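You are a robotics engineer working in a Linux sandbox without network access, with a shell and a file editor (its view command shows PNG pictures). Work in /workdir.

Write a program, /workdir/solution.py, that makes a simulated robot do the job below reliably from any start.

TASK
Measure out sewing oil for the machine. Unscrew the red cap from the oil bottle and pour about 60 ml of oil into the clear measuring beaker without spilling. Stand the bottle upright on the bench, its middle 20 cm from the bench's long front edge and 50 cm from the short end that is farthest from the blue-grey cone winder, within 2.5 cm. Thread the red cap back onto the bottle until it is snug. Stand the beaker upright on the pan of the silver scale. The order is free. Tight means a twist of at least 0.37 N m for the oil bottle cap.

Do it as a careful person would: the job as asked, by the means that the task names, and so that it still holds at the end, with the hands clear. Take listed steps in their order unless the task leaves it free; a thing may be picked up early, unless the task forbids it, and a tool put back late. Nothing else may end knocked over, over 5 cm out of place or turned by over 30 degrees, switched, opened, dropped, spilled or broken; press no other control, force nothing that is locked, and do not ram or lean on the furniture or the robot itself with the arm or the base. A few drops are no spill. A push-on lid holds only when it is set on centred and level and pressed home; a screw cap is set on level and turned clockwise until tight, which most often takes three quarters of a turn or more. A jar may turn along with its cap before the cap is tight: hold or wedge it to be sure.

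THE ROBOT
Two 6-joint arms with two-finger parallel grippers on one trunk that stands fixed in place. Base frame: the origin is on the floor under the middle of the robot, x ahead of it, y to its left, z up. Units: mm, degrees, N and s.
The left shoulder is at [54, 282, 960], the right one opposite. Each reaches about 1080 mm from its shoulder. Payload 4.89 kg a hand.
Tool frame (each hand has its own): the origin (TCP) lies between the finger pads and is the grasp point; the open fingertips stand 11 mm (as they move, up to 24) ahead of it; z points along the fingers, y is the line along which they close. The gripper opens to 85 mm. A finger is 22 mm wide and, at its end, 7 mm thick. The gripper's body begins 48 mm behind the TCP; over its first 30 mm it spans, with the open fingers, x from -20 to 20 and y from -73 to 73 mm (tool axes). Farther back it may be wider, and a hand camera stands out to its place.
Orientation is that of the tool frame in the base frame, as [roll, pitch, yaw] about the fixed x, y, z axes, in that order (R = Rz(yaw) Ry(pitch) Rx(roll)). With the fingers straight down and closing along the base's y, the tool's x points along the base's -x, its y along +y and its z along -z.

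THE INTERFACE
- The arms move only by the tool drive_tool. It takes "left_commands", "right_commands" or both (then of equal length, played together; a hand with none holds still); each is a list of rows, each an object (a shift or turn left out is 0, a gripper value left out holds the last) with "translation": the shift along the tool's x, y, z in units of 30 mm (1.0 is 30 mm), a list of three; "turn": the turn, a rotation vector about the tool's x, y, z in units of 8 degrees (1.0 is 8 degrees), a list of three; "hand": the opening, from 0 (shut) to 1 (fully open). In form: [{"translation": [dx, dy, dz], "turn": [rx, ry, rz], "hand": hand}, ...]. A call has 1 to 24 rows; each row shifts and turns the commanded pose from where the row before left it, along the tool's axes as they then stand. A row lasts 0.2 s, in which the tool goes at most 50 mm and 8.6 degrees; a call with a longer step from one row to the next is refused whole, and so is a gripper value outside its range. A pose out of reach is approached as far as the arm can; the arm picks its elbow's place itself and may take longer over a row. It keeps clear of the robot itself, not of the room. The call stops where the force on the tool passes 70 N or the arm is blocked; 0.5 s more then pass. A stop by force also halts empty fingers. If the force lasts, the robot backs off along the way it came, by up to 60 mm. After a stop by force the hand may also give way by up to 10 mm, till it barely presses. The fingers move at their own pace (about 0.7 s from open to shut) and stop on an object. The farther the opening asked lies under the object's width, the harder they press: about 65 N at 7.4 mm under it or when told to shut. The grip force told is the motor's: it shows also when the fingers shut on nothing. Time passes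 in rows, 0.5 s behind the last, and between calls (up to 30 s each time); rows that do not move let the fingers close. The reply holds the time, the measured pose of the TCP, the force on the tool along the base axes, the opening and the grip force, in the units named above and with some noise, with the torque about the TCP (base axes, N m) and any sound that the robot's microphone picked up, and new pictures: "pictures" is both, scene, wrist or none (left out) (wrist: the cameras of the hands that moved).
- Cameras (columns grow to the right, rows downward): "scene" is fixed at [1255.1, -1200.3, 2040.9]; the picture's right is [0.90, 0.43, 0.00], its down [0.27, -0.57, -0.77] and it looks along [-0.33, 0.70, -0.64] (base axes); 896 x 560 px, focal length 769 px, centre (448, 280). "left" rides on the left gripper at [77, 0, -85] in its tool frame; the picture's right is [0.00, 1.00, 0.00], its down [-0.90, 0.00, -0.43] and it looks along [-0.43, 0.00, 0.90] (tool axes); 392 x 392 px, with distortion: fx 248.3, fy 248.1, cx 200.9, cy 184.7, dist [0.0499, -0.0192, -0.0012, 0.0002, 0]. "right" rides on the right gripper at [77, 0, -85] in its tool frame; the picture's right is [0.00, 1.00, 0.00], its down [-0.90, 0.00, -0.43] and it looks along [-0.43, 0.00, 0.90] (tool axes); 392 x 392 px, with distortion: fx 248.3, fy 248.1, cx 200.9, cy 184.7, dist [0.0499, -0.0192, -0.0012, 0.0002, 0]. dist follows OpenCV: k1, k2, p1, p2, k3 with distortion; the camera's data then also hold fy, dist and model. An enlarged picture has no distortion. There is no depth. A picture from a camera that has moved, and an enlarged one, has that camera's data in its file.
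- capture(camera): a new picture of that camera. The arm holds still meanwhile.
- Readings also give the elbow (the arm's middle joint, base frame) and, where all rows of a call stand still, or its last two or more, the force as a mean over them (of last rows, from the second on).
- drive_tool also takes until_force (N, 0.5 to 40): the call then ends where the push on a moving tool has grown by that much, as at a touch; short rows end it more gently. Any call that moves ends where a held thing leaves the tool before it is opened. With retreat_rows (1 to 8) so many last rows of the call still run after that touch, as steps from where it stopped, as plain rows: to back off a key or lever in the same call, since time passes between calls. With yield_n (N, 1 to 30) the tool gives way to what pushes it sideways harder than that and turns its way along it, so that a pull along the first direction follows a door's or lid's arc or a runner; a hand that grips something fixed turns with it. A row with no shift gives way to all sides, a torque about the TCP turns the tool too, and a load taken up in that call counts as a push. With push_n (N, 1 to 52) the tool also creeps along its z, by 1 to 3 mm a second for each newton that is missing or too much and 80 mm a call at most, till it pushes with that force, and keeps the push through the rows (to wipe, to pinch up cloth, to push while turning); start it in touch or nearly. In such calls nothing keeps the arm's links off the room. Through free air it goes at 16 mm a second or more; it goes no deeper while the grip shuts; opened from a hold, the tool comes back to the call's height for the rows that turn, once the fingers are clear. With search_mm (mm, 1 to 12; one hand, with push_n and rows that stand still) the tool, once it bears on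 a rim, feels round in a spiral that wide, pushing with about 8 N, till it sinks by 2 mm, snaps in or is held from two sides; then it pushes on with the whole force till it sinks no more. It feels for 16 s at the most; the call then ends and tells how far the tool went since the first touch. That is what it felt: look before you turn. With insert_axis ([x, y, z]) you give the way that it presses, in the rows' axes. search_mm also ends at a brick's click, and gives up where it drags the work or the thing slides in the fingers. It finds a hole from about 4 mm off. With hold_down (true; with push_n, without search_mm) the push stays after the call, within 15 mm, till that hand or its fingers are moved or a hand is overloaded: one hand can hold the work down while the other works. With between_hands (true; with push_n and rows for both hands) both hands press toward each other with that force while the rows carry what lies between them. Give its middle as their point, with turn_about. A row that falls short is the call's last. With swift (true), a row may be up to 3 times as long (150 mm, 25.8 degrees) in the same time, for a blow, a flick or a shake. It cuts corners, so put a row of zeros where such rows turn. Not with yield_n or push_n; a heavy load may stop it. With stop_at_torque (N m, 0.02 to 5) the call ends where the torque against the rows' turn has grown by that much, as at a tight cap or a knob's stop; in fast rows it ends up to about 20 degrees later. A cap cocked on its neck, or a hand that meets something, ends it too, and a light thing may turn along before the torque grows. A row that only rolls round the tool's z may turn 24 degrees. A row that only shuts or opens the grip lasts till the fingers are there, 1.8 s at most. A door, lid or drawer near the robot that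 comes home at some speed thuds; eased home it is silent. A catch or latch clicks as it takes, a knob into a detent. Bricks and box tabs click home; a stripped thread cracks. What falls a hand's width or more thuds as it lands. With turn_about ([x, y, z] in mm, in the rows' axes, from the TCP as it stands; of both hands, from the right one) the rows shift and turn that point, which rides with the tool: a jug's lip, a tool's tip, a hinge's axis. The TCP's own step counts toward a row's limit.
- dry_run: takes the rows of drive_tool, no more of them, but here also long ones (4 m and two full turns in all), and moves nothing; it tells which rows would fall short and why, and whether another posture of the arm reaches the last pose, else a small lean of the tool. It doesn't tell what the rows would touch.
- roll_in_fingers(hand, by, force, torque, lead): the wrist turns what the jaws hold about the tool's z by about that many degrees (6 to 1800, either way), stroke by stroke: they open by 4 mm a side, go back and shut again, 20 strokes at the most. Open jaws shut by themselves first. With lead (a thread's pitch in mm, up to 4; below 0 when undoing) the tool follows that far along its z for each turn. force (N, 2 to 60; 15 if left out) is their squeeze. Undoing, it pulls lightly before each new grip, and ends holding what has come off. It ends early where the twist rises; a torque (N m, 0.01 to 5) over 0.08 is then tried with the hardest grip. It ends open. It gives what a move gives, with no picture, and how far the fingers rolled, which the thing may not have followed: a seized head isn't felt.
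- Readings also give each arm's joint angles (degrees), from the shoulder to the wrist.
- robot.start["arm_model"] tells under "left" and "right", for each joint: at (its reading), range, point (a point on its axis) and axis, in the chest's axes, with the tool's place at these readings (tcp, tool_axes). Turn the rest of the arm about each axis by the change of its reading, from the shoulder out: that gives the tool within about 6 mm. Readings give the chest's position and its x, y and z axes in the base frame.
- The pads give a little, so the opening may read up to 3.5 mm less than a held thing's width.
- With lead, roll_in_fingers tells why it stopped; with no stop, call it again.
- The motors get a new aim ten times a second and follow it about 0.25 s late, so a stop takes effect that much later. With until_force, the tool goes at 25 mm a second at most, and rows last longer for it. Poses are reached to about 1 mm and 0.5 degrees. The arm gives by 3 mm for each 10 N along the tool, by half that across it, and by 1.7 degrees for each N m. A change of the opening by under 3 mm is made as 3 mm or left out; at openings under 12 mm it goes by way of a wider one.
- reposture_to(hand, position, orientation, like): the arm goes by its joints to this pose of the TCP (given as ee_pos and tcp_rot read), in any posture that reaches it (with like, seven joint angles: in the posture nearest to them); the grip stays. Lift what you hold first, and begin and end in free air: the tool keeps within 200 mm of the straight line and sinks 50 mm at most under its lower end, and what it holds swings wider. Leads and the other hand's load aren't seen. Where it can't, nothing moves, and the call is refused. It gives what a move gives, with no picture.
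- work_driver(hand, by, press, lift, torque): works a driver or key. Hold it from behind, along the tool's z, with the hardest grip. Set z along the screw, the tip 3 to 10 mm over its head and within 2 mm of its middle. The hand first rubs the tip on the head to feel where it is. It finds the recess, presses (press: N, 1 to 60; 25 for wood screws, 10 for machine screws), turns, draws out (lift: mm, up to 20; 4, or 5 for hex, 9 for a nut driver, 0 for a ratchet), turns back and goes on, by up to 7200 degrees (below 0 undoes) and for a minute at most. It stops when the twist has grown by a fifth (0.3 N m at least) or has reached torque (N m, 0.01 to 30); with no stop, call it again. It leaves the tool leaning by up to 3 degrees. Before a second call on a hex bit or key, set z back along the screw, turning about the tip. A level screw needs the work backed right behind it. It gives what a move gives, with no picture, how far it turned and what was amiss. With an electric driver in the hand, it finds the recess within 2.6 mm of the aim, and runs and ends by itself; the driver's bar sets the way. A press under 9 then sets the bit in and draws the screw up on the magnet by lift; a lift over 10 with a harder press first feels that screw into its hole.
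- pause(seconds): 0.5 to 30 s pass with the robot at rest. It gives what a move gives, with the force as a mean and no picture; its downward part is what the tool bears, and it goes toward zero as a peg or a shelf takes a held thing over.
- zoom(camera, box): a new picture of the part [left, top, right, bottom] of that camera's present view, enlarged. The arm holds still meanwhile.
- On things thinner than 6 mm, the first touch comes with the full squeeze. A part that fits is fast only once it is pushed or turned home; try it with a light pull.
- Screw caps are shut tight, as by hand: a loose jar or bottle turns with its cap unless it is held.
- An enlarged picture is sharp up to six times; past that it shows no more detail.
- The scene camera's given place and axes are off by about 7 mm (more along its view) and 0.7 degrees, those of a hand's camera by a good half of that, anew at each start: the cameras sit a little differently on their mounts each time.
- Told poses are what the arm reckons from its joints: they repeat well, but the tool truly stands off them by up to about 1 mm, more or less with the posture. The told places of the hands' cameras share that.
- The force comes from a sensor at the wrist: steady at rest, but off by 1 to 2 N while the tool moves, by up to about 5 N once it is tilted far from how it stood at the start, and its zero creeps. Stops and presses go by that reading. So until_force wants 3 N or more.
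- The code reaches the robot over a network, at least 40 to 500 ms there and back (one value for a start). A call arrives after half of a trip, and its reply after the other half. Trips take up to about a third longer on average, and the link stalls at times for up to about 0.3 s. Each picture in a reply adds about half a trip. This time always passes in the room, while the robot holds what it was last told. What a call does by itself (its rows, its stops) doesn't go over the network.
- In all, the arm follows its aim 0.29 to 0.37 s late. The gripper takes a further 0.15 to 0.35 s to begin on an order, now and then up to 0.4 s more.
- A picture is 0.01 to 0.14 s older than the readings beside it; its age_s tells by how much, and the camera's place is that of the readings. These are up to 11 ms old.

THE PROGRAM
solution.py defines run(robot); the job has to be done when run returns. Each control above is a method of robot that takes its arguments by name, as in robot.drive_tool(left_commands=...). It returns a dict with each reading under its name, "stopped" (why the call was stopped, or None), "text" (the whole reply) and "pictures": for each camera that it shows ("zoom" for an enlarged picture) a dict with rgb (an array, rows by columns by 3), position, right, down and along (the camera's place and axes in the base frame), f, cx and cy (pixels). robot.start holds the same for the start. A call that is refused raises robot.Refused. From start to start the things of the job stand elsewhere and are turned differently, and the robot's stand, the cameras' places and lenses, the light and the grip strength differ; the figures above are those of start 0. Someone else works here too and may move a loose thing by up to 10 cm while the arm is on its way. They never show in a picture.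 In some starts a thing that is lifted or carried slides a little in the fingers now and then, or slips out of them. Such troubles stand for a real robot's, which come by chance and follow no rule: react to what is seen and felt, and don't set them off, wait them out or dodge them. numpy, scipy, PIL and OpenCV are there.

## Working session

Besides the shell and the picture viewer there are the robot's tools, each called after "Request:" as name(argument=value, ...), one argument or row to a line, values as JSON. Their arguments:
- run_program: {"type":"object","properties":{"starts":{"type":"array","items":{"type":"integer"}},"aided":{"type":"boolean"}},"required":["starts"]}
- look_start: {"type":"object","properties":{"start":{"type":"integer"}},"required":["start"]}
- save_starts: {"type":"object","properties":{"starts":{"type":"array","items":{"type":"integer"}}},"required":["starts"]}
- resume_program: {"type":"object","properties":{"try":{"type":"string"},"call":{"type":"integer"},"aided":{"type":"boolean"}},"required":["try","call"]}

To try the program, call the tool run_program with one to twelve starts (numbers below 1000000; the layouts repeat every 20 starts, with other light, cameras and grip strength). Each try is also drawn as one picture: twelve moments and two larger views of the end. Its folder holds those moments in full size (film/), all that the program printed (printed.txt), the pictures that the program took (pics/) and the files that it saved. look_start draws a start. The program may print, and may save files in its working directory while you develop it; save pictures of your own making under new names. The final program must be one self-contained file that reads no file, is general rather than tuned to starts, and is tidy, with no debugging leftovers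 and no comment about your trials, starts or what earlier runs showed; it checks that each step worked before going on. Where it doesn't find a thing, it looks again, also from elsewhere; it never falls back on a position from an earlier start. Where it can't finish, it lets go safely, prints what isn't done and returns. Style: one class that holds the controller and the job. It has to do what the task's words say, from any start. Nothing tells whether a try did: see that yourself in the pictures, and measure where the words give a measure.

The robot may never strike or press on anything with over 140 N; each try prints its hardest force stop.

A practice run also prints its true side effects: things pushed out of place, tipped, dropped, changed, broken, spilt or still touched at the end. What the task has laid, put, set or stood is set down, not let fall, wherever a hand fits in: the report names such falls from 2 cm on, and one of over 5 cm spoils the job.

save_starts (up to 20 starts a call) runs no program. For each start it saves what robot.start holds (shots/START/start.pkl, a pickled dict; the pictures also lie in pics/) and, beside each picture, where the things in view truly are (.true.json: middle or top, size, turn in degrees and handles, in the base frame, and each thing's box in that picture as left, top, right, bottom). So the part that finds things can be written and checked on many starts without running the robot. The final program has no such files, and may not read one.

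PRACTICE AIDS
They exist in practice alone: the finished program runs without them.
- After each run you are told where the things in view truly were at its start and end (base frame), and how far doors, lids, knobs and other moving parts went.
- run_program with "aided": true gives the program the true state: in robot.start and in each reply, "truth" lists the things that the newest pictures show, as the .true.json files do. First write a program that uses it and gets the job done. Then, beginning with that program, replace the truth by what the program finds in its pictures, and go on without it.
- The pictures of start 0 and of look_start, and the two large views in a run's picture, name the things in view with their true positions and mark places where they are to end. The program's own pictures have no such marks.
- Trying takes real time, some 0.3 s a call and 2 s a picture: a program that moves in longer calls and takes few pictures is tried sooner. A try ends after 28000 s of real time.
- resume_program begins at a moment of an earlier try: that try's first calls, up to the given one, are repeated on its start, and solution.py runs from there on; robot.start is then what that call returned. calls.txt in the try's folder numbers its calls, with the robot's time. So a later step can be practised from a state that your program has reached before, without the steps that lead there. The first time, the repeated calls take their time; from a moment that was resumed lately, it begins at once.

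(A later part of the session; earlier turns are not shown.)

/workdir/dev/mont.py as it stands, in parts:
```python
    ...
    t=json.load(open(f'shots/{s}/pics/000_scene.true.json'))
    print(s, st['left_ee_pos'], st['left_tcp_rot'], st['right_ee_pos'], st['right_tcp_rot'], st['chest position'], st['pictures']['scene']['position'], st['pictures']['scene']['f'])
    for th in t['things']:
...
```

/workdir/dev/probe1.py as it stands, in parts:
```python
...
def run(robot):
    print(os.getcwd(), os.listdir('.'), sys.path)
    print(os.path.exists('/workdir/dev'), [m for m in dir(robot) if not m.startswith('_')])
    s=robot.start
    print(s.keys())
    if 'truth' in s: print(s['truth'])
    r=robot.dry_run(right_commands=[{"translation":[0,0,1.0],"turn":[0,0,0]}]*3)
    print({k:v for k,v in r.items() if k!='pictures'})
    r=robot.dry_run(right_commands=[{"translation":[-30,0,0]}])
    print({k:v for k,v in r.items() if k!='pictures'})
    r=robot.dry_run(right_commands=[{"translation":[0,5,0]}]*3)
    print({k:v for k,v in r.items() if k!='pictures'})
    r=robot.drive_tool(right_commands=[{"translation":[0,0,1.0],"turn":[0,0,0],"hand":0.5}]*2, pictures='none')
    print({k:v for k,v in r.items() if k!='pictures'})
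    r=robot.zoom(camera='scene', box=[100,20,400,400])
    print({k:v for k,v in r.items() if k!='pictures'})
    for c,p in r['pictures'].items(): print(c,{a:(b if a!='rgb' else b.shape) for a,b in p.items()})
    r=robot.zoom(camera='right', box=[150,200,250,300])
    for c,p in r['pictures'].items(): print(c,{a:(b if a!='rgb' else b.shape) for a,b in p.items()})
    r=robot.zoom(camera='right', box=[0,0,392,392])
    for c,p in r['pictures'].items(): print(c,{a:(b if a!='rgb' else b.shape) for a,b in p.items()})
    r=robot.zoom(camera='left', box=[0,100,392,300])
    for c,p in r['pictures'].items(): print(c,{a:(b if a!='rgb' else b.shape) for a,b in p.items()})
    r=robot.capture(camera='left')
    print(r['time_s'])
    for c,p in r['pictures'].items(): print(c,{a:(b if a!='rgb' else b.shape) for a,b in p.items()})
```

```bash
cd /workdir && cat > dev/base.py <<'E'
import numpy as np, cv2, pickle
from scipy.spatial.transform import Rotation as Rot
UP=np.array([0,0,1.0])
def unit(v):
    v=np.asarray(v,float); return v/np.linalg.norm(v)
def turn(axis,deg):
    return Rot.from_rotvec(unit(axis)*np.radians(deg)).as_matrix()
def aim(heading,pitch,roll=0.0):
    """fingers toward heading, pitched down by pitch; roll 0: camera below/behind (as at start), 180: camera above."""
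    h=np.radians(heading); p=np.radians(pitch)
    z=np.array([np.cos(h)*np.cos(p),np.sin(h)*np.cos(p),-np.sin(p)])
    y=np.array([-np.sin(h),np.cos(h),0]); x=np.cross(y,z)
    return np.column_stack([x,y,z])@turn([0,0,1],roll)
def project(pic,P):
    d=np.asarray(P,float)-pic['position']
    z=d@pic['along']; u=d@pic['right']/z; v=d@pic['down']/z
    if 'dist' in pic:
        k1,k2,p1,p2,k3=pic['dist']; r2=u*u+v*v; g=1+r2*(k1+r2*(k2+r2*k3))
        u,v=u*g+2*p1*u*v+p2*(r2+2*u*u), v*g+p1*(r2+2*v*v)+2*p2*u*v
    return np.stack([pic['cx']+pic['f']*u,pic['cy']+pic.get('fy',pic['f'])*v],-1)
class Base:
    def __init__(s,robot,start=None):
        s.robot=robot; st=start or robot.start
        s.now=dict(robot.start if robot else st); s.model=st.get('arm_model'); s.chest=np.array(st['chest position'])
        s.pics=dict(st['pictures']); s.truth={}
        s.note(st)
    def note(s,r):
        for t in r.get('truth',[]): s.truth[t['name']]=t
        if 'left_ee_pos' in r: s.now=r
        return r
    def pose(s,h):
        return np.array(s.now[h+'_ee_pos'],float),Rot.from_euler('xyz',s.now[h+'_tcp_rot'],degrees=True).as_matrix()
    def fk(s,h,q):
        m=s.model[h]; R=np.eye(3); t=np.zeros(3); pts=[]; axes=[]
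        for a,p,q0,qi in zip(m['axis'],m['point'],m['at'],q):
            a=np.array(a,float); p=np.array(p,float)
            pts.append(R@p+t+s.chest); axes.append(R@a)
            if a.any():
                Ri=turn(a,qi-q0); t=R@(p-Ri@p)+t; R=R@Ri
        return R@m['tcp']+t+s.chest,R@np.array(m['tool_axes']).T,np.array(pts),np.array(axes)
    def ik(s,h,p,R,q):
        q=np.array(q,float)
        for i in range(60):
            pp,RR,pts,ax=s.fk(h,q)
            e=np.r_[p-pp,200*Rot.from_matrix(R@RR.T).as_rotvec()]
            if np.linalg.norm(e)<0.3: break
            J=np.vstack([np.cross(ax,pp-pts).T,200*ax.T])
            dq=J.T@np.linalg.solve(J@J.T+25*np.eye(6),e)
            q+=np.degrees(dq*min(1,0.4/np.abs(dq).max()))
        else: return None
        return q
    def rows(s,h,way,speed=200,spin=35,about=None):
        p,R=s.pose(h); out=[]
        for p1,R1 in way:
            p1=np.array(p1,float)
            w=Rot.from_matrix(R.T@R1).as_rotvec()
            n=max(1,int(np.ceil(max(np.linalg.norm(p1-p)/(speed*.2),np.degrees(np.linalg.norm(w))/(spin*.2)))))
            for i in range(n):
                Ri=R@Rot.from_rotvec(w*i/n).as_matrix()
                out.append(dict(translation=list(Ri.T@(p1-p)/n/30),turn=list(np.degrees(w)/n/8)))
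            p,R=p1,R1
        return out
    def drive(s,h,rows,**k):
        for i in range(0,len(rows),24):
            r=s.note(s.robot.drive_tool(**{h+'_commands':rows[i:i+24]},**k))
            if r['stopped']: print('STOPPED',r['stopped']); break
        return r
    def move(s,h,p,R=None,speed=200,spin=35,hand=None,**k):
        if R is None: R=s.pose(h)[1]
        rows=s.rows(h,[(p,R)],speed,spin)
        if hand is not None: rows[0]['hand']=hand/85
        return s.drive(h,rows,**k)
    def grip(s,h,mm):
        return s.drive(h,[dict(hand=mm/85)])
    def show(s,tag,h):
        n=s.now
        print(tag,'t',n['time_s'],h,n[h+'_ee_pos'],n[h+'_tcp_rot'],'F',n[h+'_force'],n[h+'_torque'],'gap',n[h+'_finger_gap'],n[h+'_gripper_force'],'q',n[h+'_joint angles'])
        extra=[l for l in n['text'].split('\n') if not l.startswith(('left_','right_','chest','time_s','left joints','right joints'))]
        if extra: print('   ',extra)
    def cam(s,c):
        if c=='scene': return s.pics[c]
        p,R=s.pose(c); o=dict(s.pics[c])
        o.update(position=p+R@[77,0,-85],right=R@[0,1,0],down=R@[-.903,0,-.43],along=R@[-.43,0,.903])
        return o
    def zoom(s,c,P,half):
        cam=s.cam(c); u,v=project(cam,P); r=half*cam['f']/((np.array(P)-cam['position'])@cam['along'])
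        H,W=cam['rgb'].shape[:2]; rx=r*W/H
        u=np.clip(u,rx,W-rx); v=np.clip(v,r,H-r)
        return s.note(s.robot.zoom(camera=c,box=[float(max(0,u-rx)),float(max(0,v-r)),float(min(W,u+rx)),float(min(H,v+r))]))['pictures']['zoom']
    def capture(s,c):
        return s.note(s.robot.capture(camera=c))['pictures'][c]
    def repose(s,h,p,R,like=None):
        k={} if like is None else dict(like=[float(x) for x in like])
        return s.note(s.robot.reposture_to(hand=h,position=[float(x) for x in p],orientation=[float(x) for x in Rot.from_matrix(R).as_euler('xyz',degrees=True)],**k))
    def view(s,eye,target,spin=0):
        """tool pose that puts the hand camera at eye looking at target"""
        d=np.array(target,float)-eye
        R=aim(np.degrees(np.arctan2(d[1],d[0])),np.degrees(np.arctan2(-d[2],np.hypot(d[0],d[1]))),spin)@turn([0,1,0],25.5)
        return np.array(eye)-R@[77,0,-85],R
E
cat > dev/t1.py <<'E'
from base import *
np.set_printoptions(precision=1,suppress=True,linewidth=200)
st=pickle.load(open('../shots/0/start.pkl','rb'))
b=Base(None,st)
for h in ('left','right'):
    print(b.fk(h,st[h+'_joint angles'])[:3])
rng=np.random.default_rng(0)
def alls(h,p,R):
    out=[]
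    rg=np.array(b.model[h]['range'])
    for i in range(60):
        q=b.ik(h,np.array(p,float),R,rng.uniform(rg[:,0],rg[:,1]))
        if q is None: continue
        q=(q-rg[:,0])%360+rg[:,0]
        if (q>rg[:,1]+1e-6).any(): continue
        if not any(np.abs(q-o).max()<2 for o in out): out.append(q)
    for q in out: print('   ',q,b.fk(h,q)[2][[3,4,5,6]].ravel())
for roll in (0,180):
  for p,hd in (((828,97,880),30),((740,200,880),35),((640,250,880),40),((960,-110,940),15)):
    print(roll,p); alls('right',p,aim(hd,0,roll))
E
cd dev && python3 t1.py
```

```text
(array([ 493.2,  266.1, 1220.9]), array([[-1., -0., -0.],
       [-0.,  1., -0.],
       [ 0., -0., -1.]]), array([[  59.8,  420. ,  960. ],
       [  53.5,  282.1,  960. ],
       [  53.5,  282.1,  960. ],
       [  15.9,  415. , 1382.8],
       [ 399.2,  397.6, 1462.9],
       [ 393.4,  270.7, 1462.9],
       [ 493.3,  266.2, 1363. ]]))
(array([ 530.3, -178.4, 1142.3]), array([[-1., -0., -0.],
       [-0.,  1., -0.],
       [ 0., -0., -1.]]), array([[  59.8, -420. ,  960. ],
       [  29.9, -285.3,  960. ],
       [  29.9, -285.3,  960. ],
       [  77.9, -408.9, 1384.5],
       [ 460.6, -324. , 1384.6],
       [ 433.1, -200. , 1384.6],
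       [ 530.6, -178.4, 1284.3]]))
0 (828, 97, 880)
    [ 24.   74.7   0.   63.5 228.2  84.    0. ] [ 431.3 -246.6 1072.   670.1 -140.   780.   618.3  -24.   780.   705.    25.9  880. ]
0 (740, 200, 880)
    [ 33.6  74.3   0.   64.4 228.8  88.6   0. ] [ 396.8 -187.7 1074.7  612.   -44.6  780.   541.7   61.2  780.   623.7  118.5  880. ]
0 (640, 250, 880)
    [ 40.6  71.3   0.   72.4 233.8  90.6   0. ] [ 361.1 -152.9 1096.1  537.1   -2.1  780.   454.5   94.4  780.   531.2  158.6  880. ]
0 (960, -110, 940)
    [  9.5  71.2   0.   59.9 221.   84.5   0. ] [ 455.4 -346.8 1097.2  747.1 -297.9  840.   726.1 -172.6  840.   822.8 -146.8  940. ]
180 (828, 97, 880)
    [ 24.   55.1   0.   69.5  34.7 -84.    0. ] [ 375.5 -271.5 1202.8  669.9 -140.   980.   618.2  -24.1  980.   704.8   26.   880. ]
180 (740, 200, 880)
    [ 33.6  54.7   0.   70.4  35.1 -88.6   0. ] [ 344.9 -222.2 1205.4  611.9  -44.7  980.   541.6   61.1  980.   623.6  118.5  880. ]
180 (640, 250, 880)
    [ 40.6  51.    0.   78.1  39.2 -90.6   0. ] [ 306.2 -199.9 1227.4  537.1   -2.1  980.   454.5   94.3  980.   531.1  158.7  880. ]
180 (960, -110, 940)
    [  9.5  54.1   0.   61.4  25.6 -84.5   0. ] [ 398.3 -356.3 1209.   747.1 -297.9 1040.   726.2 -172.7 1040.   822.8 -146.7  940. ]
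```

```bash
cd /workdir && cat > solution.py <<'E'
import sys; sys.path.insert(0,'/workdir/dev')
from base import *
def run(robot):
    b=Base(robot); P={}
    R=aim(0,0,180); p=np.array([760,-170,1050.])
    q=b.ik('right',p,R,[9,50,0,70,30,-85,0]); print(q)
    b.repose('right',p,R,q); b.show('rep','right')
    tgt=p+[-110,0,0]
    pl,Rl=b.view(tgt+[0,330,90],tgt,180)
    print(pl, robot.dry_run(left_commands=b.rows('left',[(pl,Rl)],2000,200))['text'])
    pl,Rl=b.view(tgt+[0,330,90],tgt,0)
    print(pl, robot.dry_run(left_commands=b.rows('left',[(pl,Rl)],2000,200))['text'])
    b.move('left',pl,Rl); b.show('l','left')
    P['side']=b.zoom('left',tgt,180); P['pose']=b.pose('right')
    b.move('right',p,R@turn([0,0,1],90)); b.show('roll','right')
    P['top']=b.zoom('left',tgt,180); P['pose2']=b.pose('right')
    b.grip('right',53)
    P['top2']=b.zoom('left',tgt,180)
    b.grip('right',85)
    b.move('right',p,R)
    b.move('left',[500,350,1200],aim(0,90))
    B=np.array(b.truth['sewing oil bottle']['centre'])
    R=aim(35,0,180)
    b.move('right',B+[0,0,150]-R[:,2]*130,R)
    b.move('right',B+[0,0,30]-R[:,2]*130,R); b.show('pre','right')
    P['b0']=b.capture('right'); P['b1']=b.zoom('right',B,95); P['b2']=b.zoom('right',B+[0,0,60],35)
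    P['sc']=b.capture('scene')
    pickle.dump(P,open('P.pkl','wb'))
E
```

```text
(no output)
```

Request:
run_program(
  starts=[5],
  aided=true,
)

```text
start 5: the program ran to its end; ended at 32 s after 18 calls; force stops 0; side effects: none; picture: runs/003_start5/film.png
truly, at the start (base frame, mm): sewing oil bottle middle [892.0, 126.0, 879.0], turned 179.0 degrees; measuring beaker middle [926.0, -23.0, 843.0], turned -137.0 degrees; work bench top top [770.0, 450.0, 800.0], turned -90.0 degrees; bench scale pan top [978.0, -190.0, 818.0], turned -90.0 degrees; bench scale tare button middle [874.0, -245.0, 819.0], slid to -0.0 (shut 0.0, open 2.0); thickness gauge needle middle [926.0, 497.0, 935.0], turned to 298.8 degrees (shut -5.0, open 305.0); gauge plunger middle [960.0, 500.0, 983.0], slid to 49.8 (shut 0.0, open 50.0); oil bottle cap middle [892.0, 126.0, 953.0], turned 179.0 degrees
truly, at the end (base frame, mm): sewing oil bottle middle [892.0, 126.0, 879.0], turned 179.0 degrees; measuring beaker middle [926.0, -23.0, 843.0], turned -137.0 degrees; work bench top top [770.0, 450.0, 800.0], turned -90.0 degrees; bench scale pan top [978.0, -190.0, 818.0], turned -90.0 degrees; oil bottle cap middle [892.0, 126.0, 953.0], turned 179.0 degrees; sponge middle [1060.0, 140.0, 816.0]; bench scale middle [960.0, -190.0, 809.0], turned -90.0 degrees; thread cone middle [1100.0, 30.0, 884.0], turned 30.0 degrees; bench scale tare button middle [874.0, -245.0, 819.0], slid to -0.0 (shut 0.0, open 2.0); print button middle [1123.0, 248.0, 897.0], slid to -0.0 (shut 0.0, open 5.0); thread cone middle [1230.0, 40.0, 884.0], turned 10.0 degrees
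truly, parts that move: bench scale tare button slides from 0 (shut) to 2 (open) mm: -0 at the start, -0 to -0 on the way, -0 at the end; thickness gauge needle turns from -5 (shut) to 305 (open) degrees: 298.8 at the start, 298.8 to 298.8 on the way, 298.8 at the end; gauge plunger slides from 0 (shut) to 50 (open) mm: 49.8 at the start, 49.8 to 49.8 on the way, 49.8 at the end; print button slides from 0 (shut) to 5 (open) mm: -0 at the start, -0 to -0 on the way, -0 at the end
[ 1.37553012e+01  2.32037224e+01  0.00000000e+00  9.75571527e+01
  3.07680394e+01 -1.03757938e+02  2.01686162e-03]
rep t 4.8 right [759.7, -169.8, 1049.9] [-170.7, -89.8, -9.2] F [0.4, 0.1, 1.9] [-0.08, 0.38, -0.03] gap 85.1 0.0 q [13.7, 23.2, 0.0, 97.5, 30.5, -103.7, 0.1]
[ 650.           62.66030609 1079.34537125] every row is in reach
[ 650.           45.34422142 1142.83768171] every row is in reach
l t 9.4 left [650.2, 44.4, 1143.7] [-179.8, 49.0, 90.2] F [-1.1, 0.3, 2.5] [0.23, -0.12, 0.09] gap 85.1 0.1 q [5.6, 16.8, 0.0, 84.4, 107.6, 41.3, -81.4]
roll t 13.6 right [759.9, -170.0, 1049.8] [-89.6, 0.2, -90.0] F [0.2, 0.3, 1.8] [-0.09, 0.33, -0.05] gap 85.1 0.1 q [13.8, 23.3, 0.0, 97.8, 31.6, -103.8, 90.1]
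pre t 29.6 right [786.3, 51.6, 909.0] [115.8, -89.9, 99.4] F [0.0, 1.4, 2.4] [-0.32, 0.34, -0.12] gap 85.1 0.0 q [19.7, 45.9, 0.0, 83.1, 38.9, -74.5, -0.1]
```

```bash
cd /workdir && cat > dev/t2.py <<'E'
from base import *
P=pickle.load(open('../runs/003_start5/P.pkl','rb'))
def grid(pic,pose,ax):
    im=cv2.resize(pic['rgb'][:,:,::-1],None,fx=2,fy=2,interpolation=cv2.INTER_CUBIC)
    im=(255*(im/255.)**0.6).astype(np.uint8)
    p,R=pose
    for z in range(-300,40,20):
        for a in range(-120,121,20):
            v=np.zeros(3); v[2]=z; v[ax]=a
            u=project(pic,p+R@v)*2
            cv2.circle(im,tuple(int(x) for x in u),2 if (z%100 or a%100) else 4,(0,0,255),-1)
    return im
a=np.hstack([grid(P['side'],P['pose'],0),grid(P['top2'],P['pose2'],1)])
b=np.hstack([cv2.resize(P[k]['rgb'][:,:,::-1],(522,522)) for k in('b0','b1','b2')]); b=cv2.resize(b,(a.shape[1],522))
cv2.imwrite('v.png',np.vstack([a,b]))
E
cd dev; python3 t2.py
```

```text
(no output)
```

View /workdir/dev/v.png

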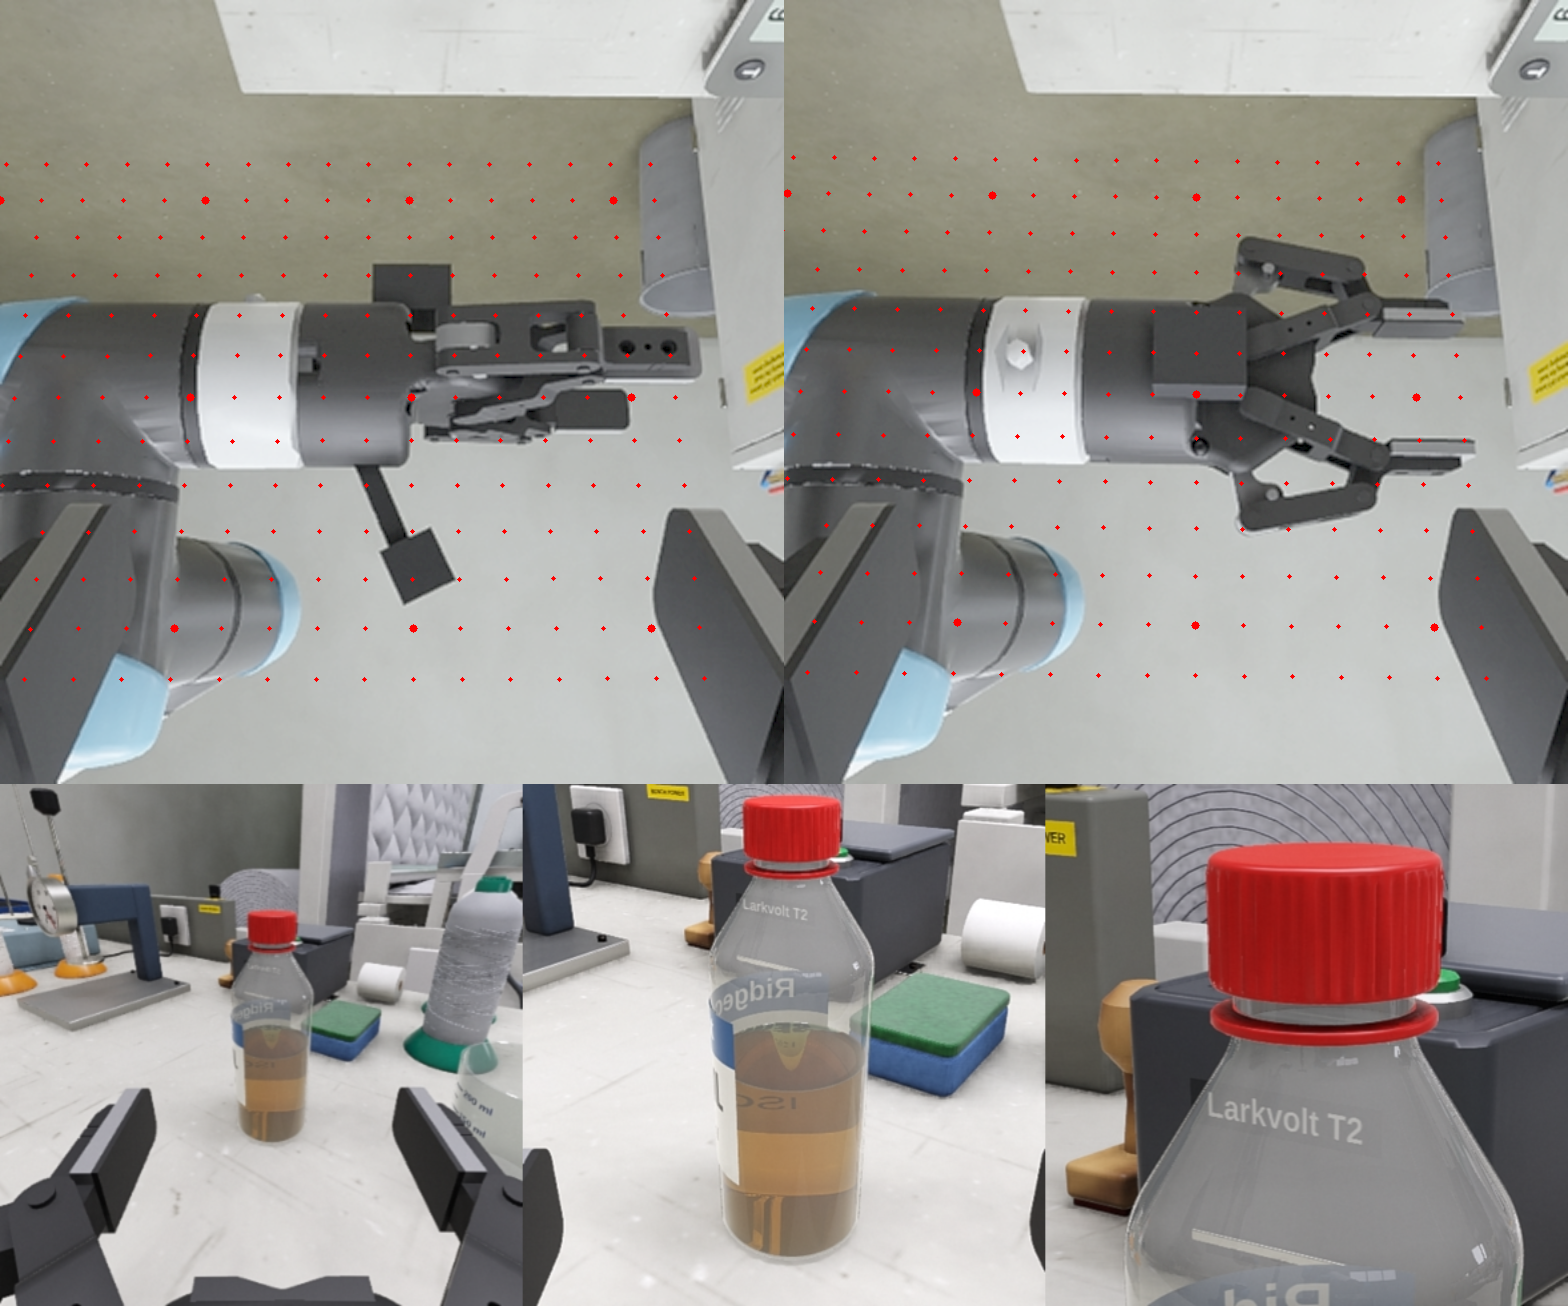

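```bash
cd /workdir && cat > solution.py <<'E'
import sys; sys.path.insert(0,'/workdir/dev')
from base import *
import warnings; warnings.filterwarnings('ignore')
def head(p): return np.degrees(np.arctan2(p[1]+420,p[0]-60))
def run(robot):
    b=Base(robot); P={}
    T=b.truth
    K=np.array(T['measuring beaker']['centre']); K[2]=862
    S=np.array(T['bench scale pan']['top'])
    W=np.array(T['work bench top']['top']); G=W+[-30,-250,0]
    R=aim(head(K),55)
    b.move('right',K-R[:,2]*200,R)
    P['k0']=b.capture('right'); P['k1']=b.zoom('right',K-[0,0,20],80)
    b.move('right',K-R[:,2]*90,R)
    P['k2']=b.capture('right'); P['k3']=b.zoom('right',K-[0,0,20],80)
    b.move('right',K,R,speed=80); b.show('at','right')
    for g in (70,66,63,60):
        b.grip('right',g); b.show('grip%d'%g,'right')
    P['k4']=b.capture('right')
    b.move('right',K+[0,0,35],speed=80); b.show('lift','right')
    R=aim(head(S),55)
    b.move('right',S+[0,0,62+15],R,speed=120); b.show('over','right')
    b.move('right',S+[0,0,62-5],R,speed=20,until_force=3); b.show('down','right')
    b.grip('right',85); b.show('open','right')
    p,R=b.pose('right')
    b.move('right',p-R[:,2]*120,speed=100)
    P['s0']=b.capture('right'); P['s1']=b.zoom('right',S+[-100,0,0],50)
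    print(T['measuring beaker'])
    B=np.array(T['sewing oil bottle']['centre']); B[2]=884
    R=aim(head(B),0,180); p=B-R[:,2]*150+[0,0,200]
    b.move('right',p+[0,0,0],aim(head(B),55))
    q=b.ik('right',p,R,[20,50,0,70,30,-85,0])
    b.repose('right',p,R,q); b.show('rep','right')
    b.move('right',B-R[:,2]*120,R)
    P['b0']=b.capture('right'); P['b1']=b.zoom('right',B+[0,0,60],35)
    b.move('right',B+R[:,2]*0,R,speed=80); b.show('at','right')
    for g in (58,54,50,0):
        b.grip('right',g); b.show('grip%d'%g,'right')
    P['b2']=b.capture('right')
    b.move('right',B+[0,0,15],speed=60); b.show('lift','right')
    R=aim(head(G),0,180)
    b.move('right',G+[0,0,84+15],R,speed=120); b.show('over','right')
    b.move('right',G+[0,0,84-3],R,speed=20,until_force=4); b.show('down','right')
    P['b3']=b.capture('right')
    print(T['sewing oil bottle'],T['oil bottle cap'])
    C=G+[0,0,153]
    Rl=aim(-55,90)
    b.move('left',C+[0,0,100],Rl,hand=50)
    P['c0']=b.capture('left'); P['c1']=b.zoom('left',C,40)
    b.move('left',C+[0,0,18],Rl,speed=60); b.show('cap','left')
    P['c2']=b.capture('right'); P['c3']=b.capture('left')
    b.grip('left',34); b.show('cap34','left')
    P['c4']=b.capture('right'); P['sc']=b.zoom('scene',C,200)
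    pickle.dump(P,open('P.pkl','wb'))
E
cat > dev/tile.py <<'E'
import sys,pickle,numpy as np,cv2,glob
run=sys.argv[1]; keys=sys.argv[2:]
P=pickle.load(open(glob.glob(f'/workdir/runs/{run}_*')[0]+'/P.pkl','rb'))
keys=keys or [k for k in P if isinstance(P[k],dict) and 'rgb' in P[k]]
ims=[]
for k in keys:
    im=P[k]['rgb'][:,:,::-1].copy()
    if im.shape[1]>im.shape[0]: im=im[:,168:728]
    im=cv2.resize(im,(392,392)); cv2.putText(im,k,(5,20),0,.6,(0,0,255),2); ims.append(im)
n=min(4,len(ims))
while len(ims)%n: ims.append(ims[0]*0)
cv2.imwrite('/workdir/dev/v.png',np.vstack([np.hstack(ims[i:i+n]) for i in range(0,len(ims),n)]))
E
```

```text
(no output)
```

Request:
run_program(
  starts=[0],
  aided=true,
)

```text
start 0: the program ran to its end; ended at 50 s after 43 calls; force stops 0; side effects: oil bottle is still touched; picture: runs/004_start0/film.png
truly, at the start (base frame, mm): sewing oil bottle middle [828.0, 97.0, 879.0], turned 103.0 degrees; measuring beaker middle [648.0, 131.0, 843.0], turned 72.0 degrees; work bench top top [770.0, 450.0, 800.0], turned -90.0 degrees; bench scale pan top [978.0, -190.0, 818.0], turned -90.0 degrees; oil bottle cap middle [828.0, 97.0, 953.0], turned 103.0 degrees
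truly, at the end (base frame, mm): sewing oil bottle middle [740.0, 200.0, 879.0], turned 111.0 degrees; measuring beaker middle [977.0, -191.0, 861.0], turned 42.0 degrees; work bench top top [770.0, 450.0, 800.0], turned -90.0 degrees; bench scale pan top [978.0, -190.0, 818.0], turned -90.0 degrees; oil bottle cap middle [740.0, 200.0, 954.0], turned 111.0 degrees; sponge middle [1060.0, 140.0, 816.0]; gauge plunger middle [960.0, 500.0, 983.0], slid to 49.8 (shut 0.0, open 50.0); print button middle [1123.0, 248.0, 897.0], slid to -0.0 (shut 0.0, open 5.0); thread cone middle [1100.0, 30.0, 884.0], turned 30.0 degrees
truly, parts that move: bench scale tare button slides from 0 (shut) to 2 (open) mm: -0 at the start, -0 to -0 on the way, -0 at the end; print button slides from 0 (shut) to 5 (open) mm: -0 at the start, -0 to -0 on the way, -0 at the end; printer lid turns from 0 (shut) to 105 (open) degrees: -0 at the start, -0 to -0 on the way, -0 at the end; gauge plunger slides from 0 (shut) to 50 (open) mm: 49.8 at the start, 49.8 to 49.8 on the way, 49.8 at the end; thickness gauge needle turns from -5 (shut) to 305 (open) degrees: 298.8 at the start, 298.8 to 298.8 on the way, 298.8 at the end
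ame': 'measuring beaker', 'centre': [977.0, -191.0, 861.0], 'size': [70.0, 68.0, 85.0], 'yaw': 42.0, 'tilt': 0, 'foot_top_z': [818.0, 903.0]}
rep t 28.7 right [703.6, 13.9, 1083.6] [46.1, -89.9, 168.0] F [1.3, -1.0, 2.5] [-0.16, 0.29, 0.14] gap 85.1 0.0 q [19.4, 22.6, 0.0, 93.0, 25.6, -75.3, -0.1]
at t 33.1 right [828.6, 96.5, 883.4] [178.7, -89.7, 34.8] F [2.4, 0.7, 2.2] [-0.12, 0.25, 0.01] gap 85.1 0.1 q [22.7, 54.7, 0.0, 69.5, 33.9, -79.2, -0.1]
grip58 t 34.4 right [828.6, 96.4, 883.2] [179.8, -89.7, 33.7] F [2.5, 0.9, 2.4] [-0.14, 0.28, 0.0] gap 58.3 0.1 q [22.7, 54.7, 0.0, 69.5, 33.9, -79.2, -0.1]
grip54 t 35.6 right [828.6, 96.5, 883.2] [177.5, -89.7, 36.0] F [2.1, 1.1, 2.3] [-0.14, 0.27, 0.0] gap 54.3 1.5 q [22.7, 54.7, 0.0, 69.5, 33.9, -79.2, -0.1]
grip50 t 37.1 right [828.5, 96.4, 883.3] [-179.8, -89.7, 33.3] F [2.0, 0.4, 2.6] [-0.14, 0.3, 0.03] gap 53.2 28.9 q [22.7, 54.7, 0.0, 69.5, 33.9, -79.2, -0.1]
grip0 t 38.2 right [828.3, 96.3, 883.3] [-179.3, -89.6, 32.8] F [1.9, 0.5, 2.4] [-0.15, 0.29, 0.02] gap 52.4 56.8 q [22.7, 54.7, 0.0, 69.6, 33.9, -79.2, -0.1]
lift t 39.4 right [828.6, 97.2, 899.1] [180.0, -89.6, 33.5] F [1.9, -0.5, 0.2] [-0.1, 0.22, 0.12] gap 52.4 57.1 q [22.8, 53.5, 0.0, 69.1, 32.3, -79.3, -0.1]
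over t 41.2 right [739.3, 199.7, 899.1] [153.8, -90.0, 68.9] F [2.2, -0.3, 0.8] [-0.19, 0.27, 0.15] gap 52.4 57.3 q [30.9, 52.7, 0.0, 71.1, 33.7, -78.2, -0.1]
STOPPED stopped in row 5 (right hand): the force on the tool changed by as much as was asked; the commanded pose now lies on the row's line, as far along as the tool got
down t 43.2 right [739.9, 199.8, 883.6] [29.4, -89.6, -167.3] F [1.8, -0.4, 4.2] [-0.32, 0.42, 0.11] gap 52.4 56.8 q [31.0, 54.1, 0.0, 71.3, 35.7, -78.8, -0.1]
    ["stopped in row 5 (right hand): the force on the tool changed by as much as was asked; the commanded pose now lies on the row's line, as far along as the tool got"]
{'name': 'sewing oil bottle', 'centre': [741.0, 200.0, 879.0], 'size': [56.0, 56.0, 158.0], 'yaw': 111.0, 'tilt': 1, 'foot_top_z': [800.0, 959.0]} {'name': 'oil bottle cap', 'centre': [740.0, 200.0, 954.0], 'size': [30.0, 30.0, 16.0], 'yaw': 111.0, 'tilt': 1, 'foot_top_z': [946.0, 962.0]}
cap t 48.0 left [740.1, 200.0, 971.1] [180.0, 0.0, 125.0] F [0.1, -0.1, 0.2] [0.03, 0.0, 0.0] gap 50.4 0.1 q [7.1, 31.9, 0.0, 74.0, 106.0, 90.0, -47.9]
cap34 t 49.5 left [740.0, 199.9, 971.3] [180.0, 0.1, 125.0] F [-0.2, -0.1, 0.1] [0.02, -0.04, 0.0] gap 34.3 0.0 q [7.1, 31.9, 0.0, 74.0, 106.0, 90.0, -47.9]
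```

```bash
cd /workdir && head -12 runs/004_start0/printed.txt | cut -c1-220; python3 dev/tile.py 004
```

```text
at t 6.0 right [647.9, 130.7, 862.4] [-179.9, 35.1, -136.7] F [-0.2, 0.9, 2.2] [-0.2, 0.11, -0.09] gap 85.1 0.1 q [31.5, 42.4, 0.0, 91.2, 168.1, 83.3, -9.6]
grip70 t 7.2 right [647.8, 130.6, 862.3] [-179.9, 35.1, -136.7] F [-0.1, 1.0, 2.4] [-0.23, 0.12, -0.09] gap 70.4 0.1 q [31.5, 42.4, 0.0, 91.2, 168.2, 83.3, -9.6]
grip66 t 8.3 right [647.9, 130.6, 862.4] [-180.0, 35.1, -136.8] F [-0.3, 0.9, 2.9] [-0.22, 0.11, -0.1] gap 67.5 5.3 q [31.5, 42.4, 0.0, 91.2, 168.2, 83.3, -9.6]
grip63 t 9.5 right [647.8, 130.6, 862.6] [-180.0, 35.1, -136.8] F [-0.1, 1.2, 2.7] [-0.2, 0.16, -0.09] gap 68.0 27.9 q [31.5, 42.4, 0.0, 91.2, 168.1, 83.3, -9.6]
grip60 t 10.8 right [647.8, 130.6, 862.7] [-180.0, 35.1, -136.8] F [0.1, 0.9, 2.4] [-0.21, 0.15, -0.08] gap 68.0 49.7 q [31.5, 42.3, 0.0, 91.2, 168.1, 83.2, -9.6]
lift t 12.2 right [648.3, 130.7, 896.5] [-180.0, 35.1, -136.8] F [0.5, 0.9, 0.8] [-0.12, 0.11, -0.08] gap 68.0 49.6 q [31.5, 39.3, 0.0, 90.5, 164.4, 83.3, -9.6]
over t 16.9 right [977.1, -190.6, 895.0] [179.8, 35.3, -166.2] F [-0.9, 0.2, 0.2] [-0.02, -0.08, -0.07] gap 68.0 49.7 q [4.4, 56.5, 0.0, 57.5, 148.9, 84.4, -7.7]
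STOPPED stopped in row 6 (right hand): the force on the tool changed by as much as was asked; the commanded pose now lies on the row's line, as far along as the tool got
down t 18.8 right [977.2, -190.1, 880.5] [179.9, 34.8, -166.1] F [-1.1, 0.4, 1.3] [-0.03, -0.13, -0.09] gap 68.0 49.5 q [4.5, 57.5, 0.0, 57.5, 149.5, 84.6, -7.7]
    ["stopped in row 6 (right hand): the force on the tool changed by as much as was asked; the commanded pose now lies on the row's line, as far along as the tool got"]
open t 20.2 right [977.2, -190.1, 880.4] [179.9, 34.8, -166.1] F [-1.2, 0.5, 0.5] [-0.06, -0.13, -0.1] gap 85.1 0.1 q [4.5, 57.5, 0.0, 57.5, 149.5, 84.6, -7.7]
{'name': 'measuring beaker', 'centre': [977.0, -191.0, 861.0], 'size': [70.0, 68.0, 85.0], 'yaw': 42.0, 'tilt': 0, 'foot_top_z': [818.0, 903.0]}
```

View /workdir/dev/v.png

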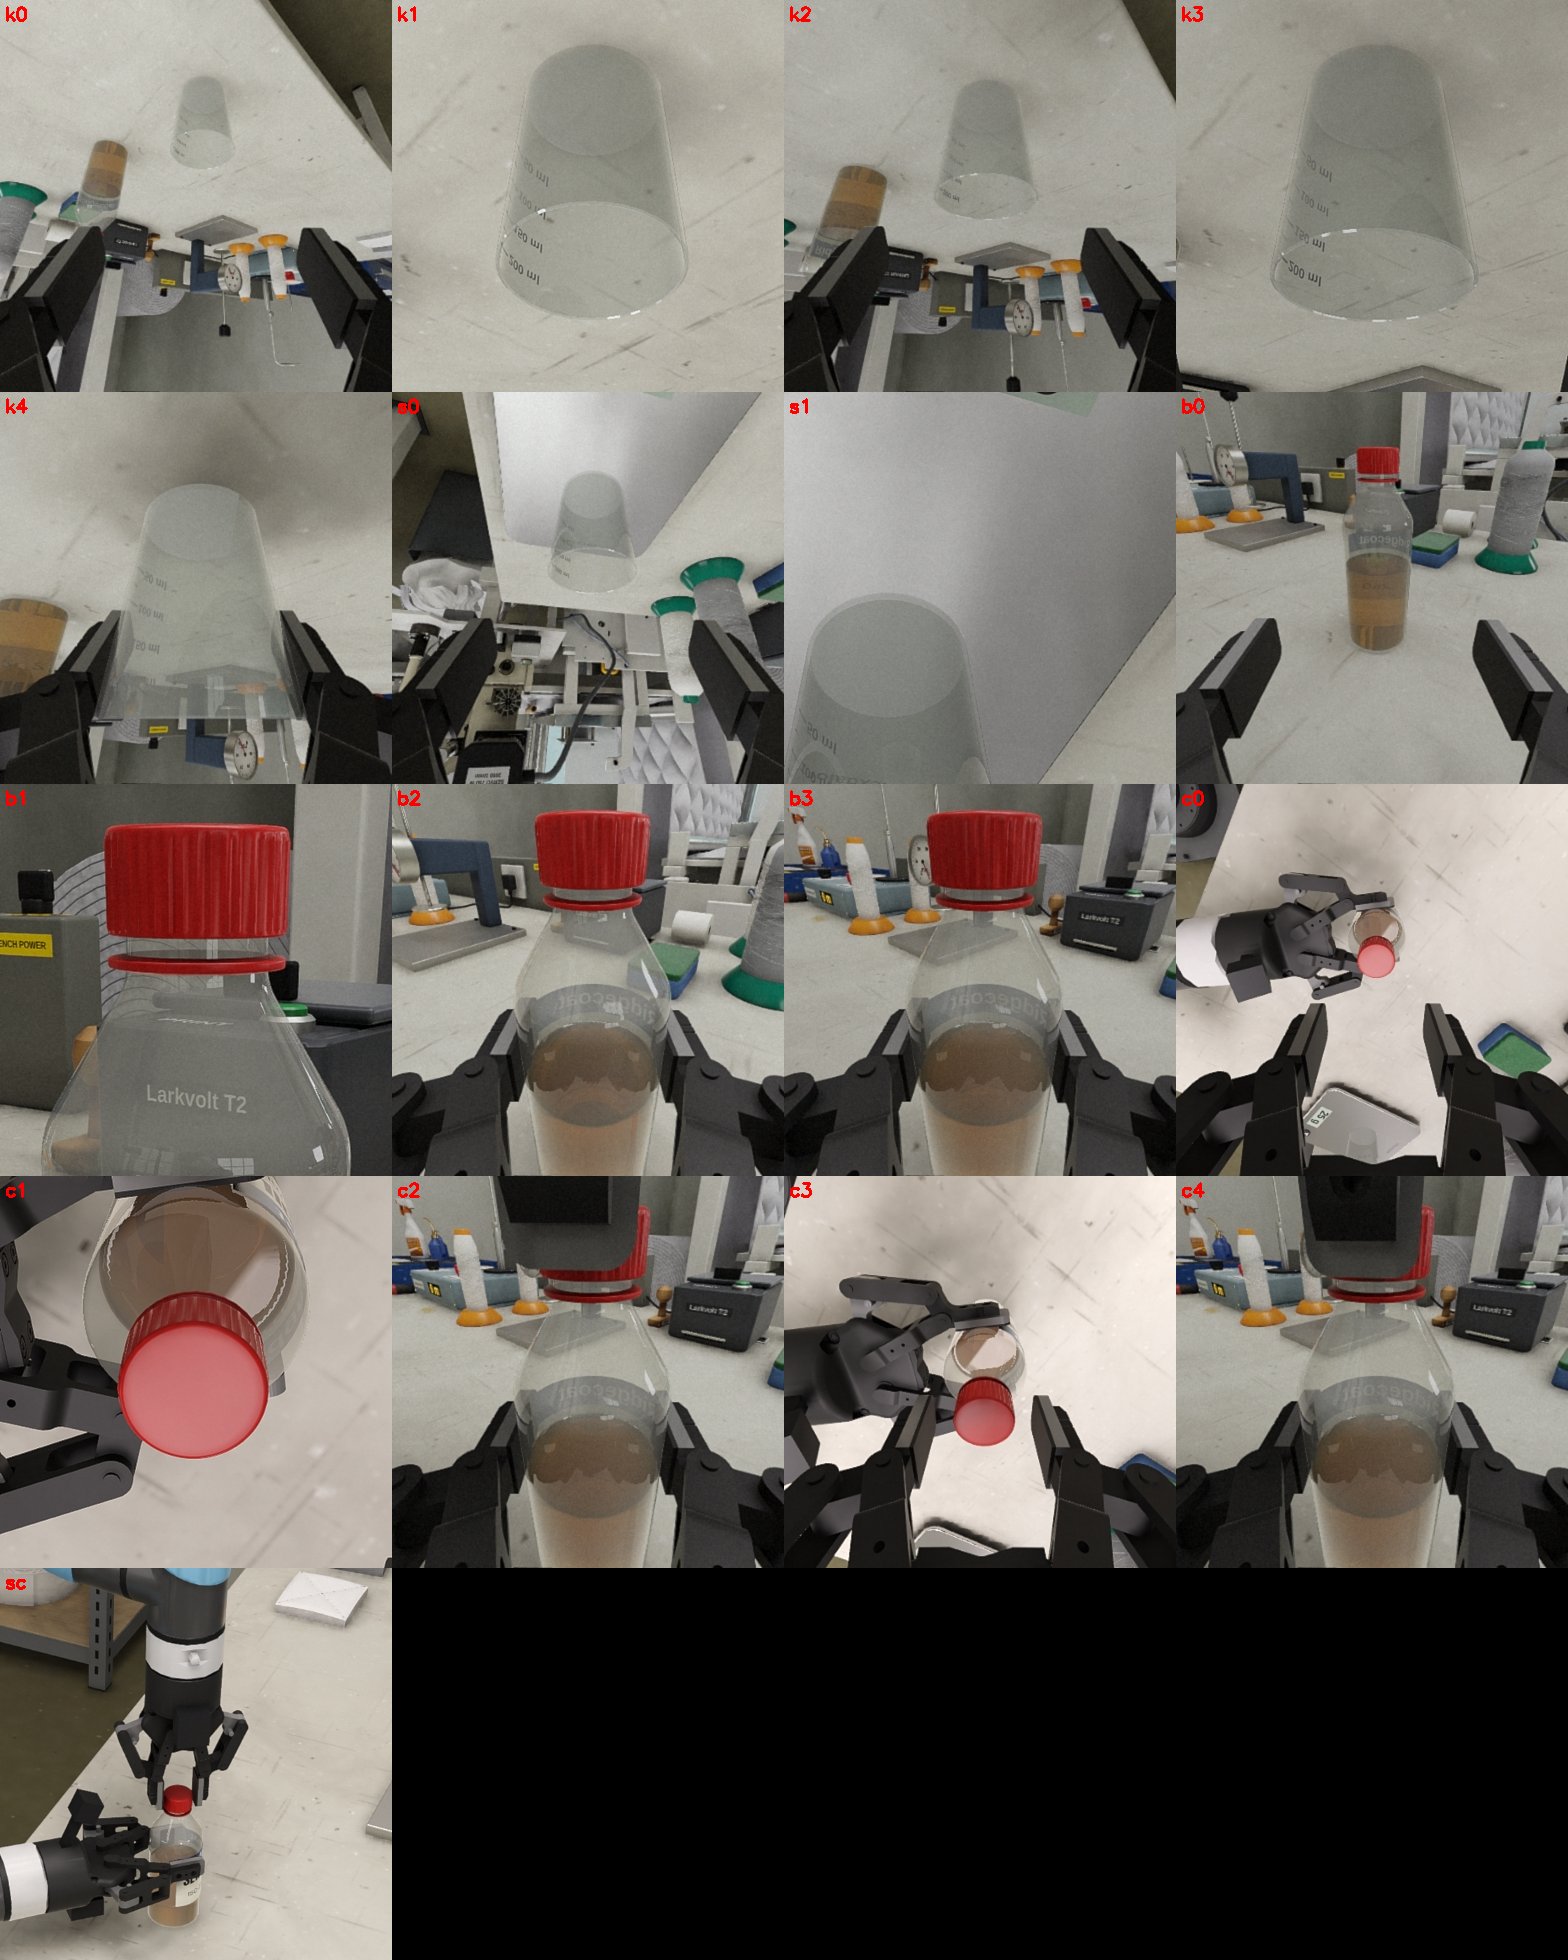

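```bash
cd /workdir && tail -6 runs/004_start0/calls.txt && cat >> dev/base.py <<'E'
def resumed(robot,start):
    st=pickle.load(open(f'/workdir/shots/{start}/start.pkl','rb'))
    b=Base(robot,st); b.note(robot.start); return b
def head(p): return np.degrees(np.arctan2(p[1]+420,p[0]-60))
import warnings; warnings.filterwarnings('ignore')
np.set_printoptions(precision=1,suppress=True,linewidth=200)
def tr(b,*names):
    for n in names:
        t=b.truth[n]; print('   TRUE',n,{k:v for k,v in t.items() if k not in('name','size','box')})
E
cat > solution.py <<'E'
import sys; sys.path.insert(0,'/workdir/dev')
from base import *
def run(robot):
    b=resumed(robot,0); P={}
    print([k for k in robot.start if not k.startswith(('left','right'))])
    b.grip('left',0); b.show('shut','left'); b.show('','right')
    for i in range(14):
        b.drive('left',[dict(turn=[0,0,-1.0]) for _ in range(2)]) if i<2 else b.drive('left',[dict(turn=[0,0,-1.0],translation=[0,0,-3*8/360/30]) for _ in range(2)])
        if i in (0,1,2,5): 
            b.show('turn','left'); b.capture('right'); tr(b,'oil bottle cap','sewing oil bottle')
        if i==5: break
    b.note(robot.roll_in_fingers(hand='left',by=-900,force=30,lead=-3)); b.show('roll','left')
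    P['a']=b.capture('right'); tr(b,'oil bottle cap','sewing oil bottle')
    p,R=b.pose('left')
    b.move('left',p+[0,0,25],speed=20,until_force=8); b.show('up','left')
    P['b']=b.capture('right'); P['c']=b.capture('left'); tr(b,'oil bottle cap','sewing oil bottle')
    P['d']=b.zoom('right',[740,200,955],30)
    pickle.dump(P,open('P.pkl','wb'))
E
```

```text
38 48.0 s drive_tool
39 48.1 s capture
40 48.2 s capture
41 49.5 s drive_tool
42 49.6 s capture
43 49.7 s zoom
```

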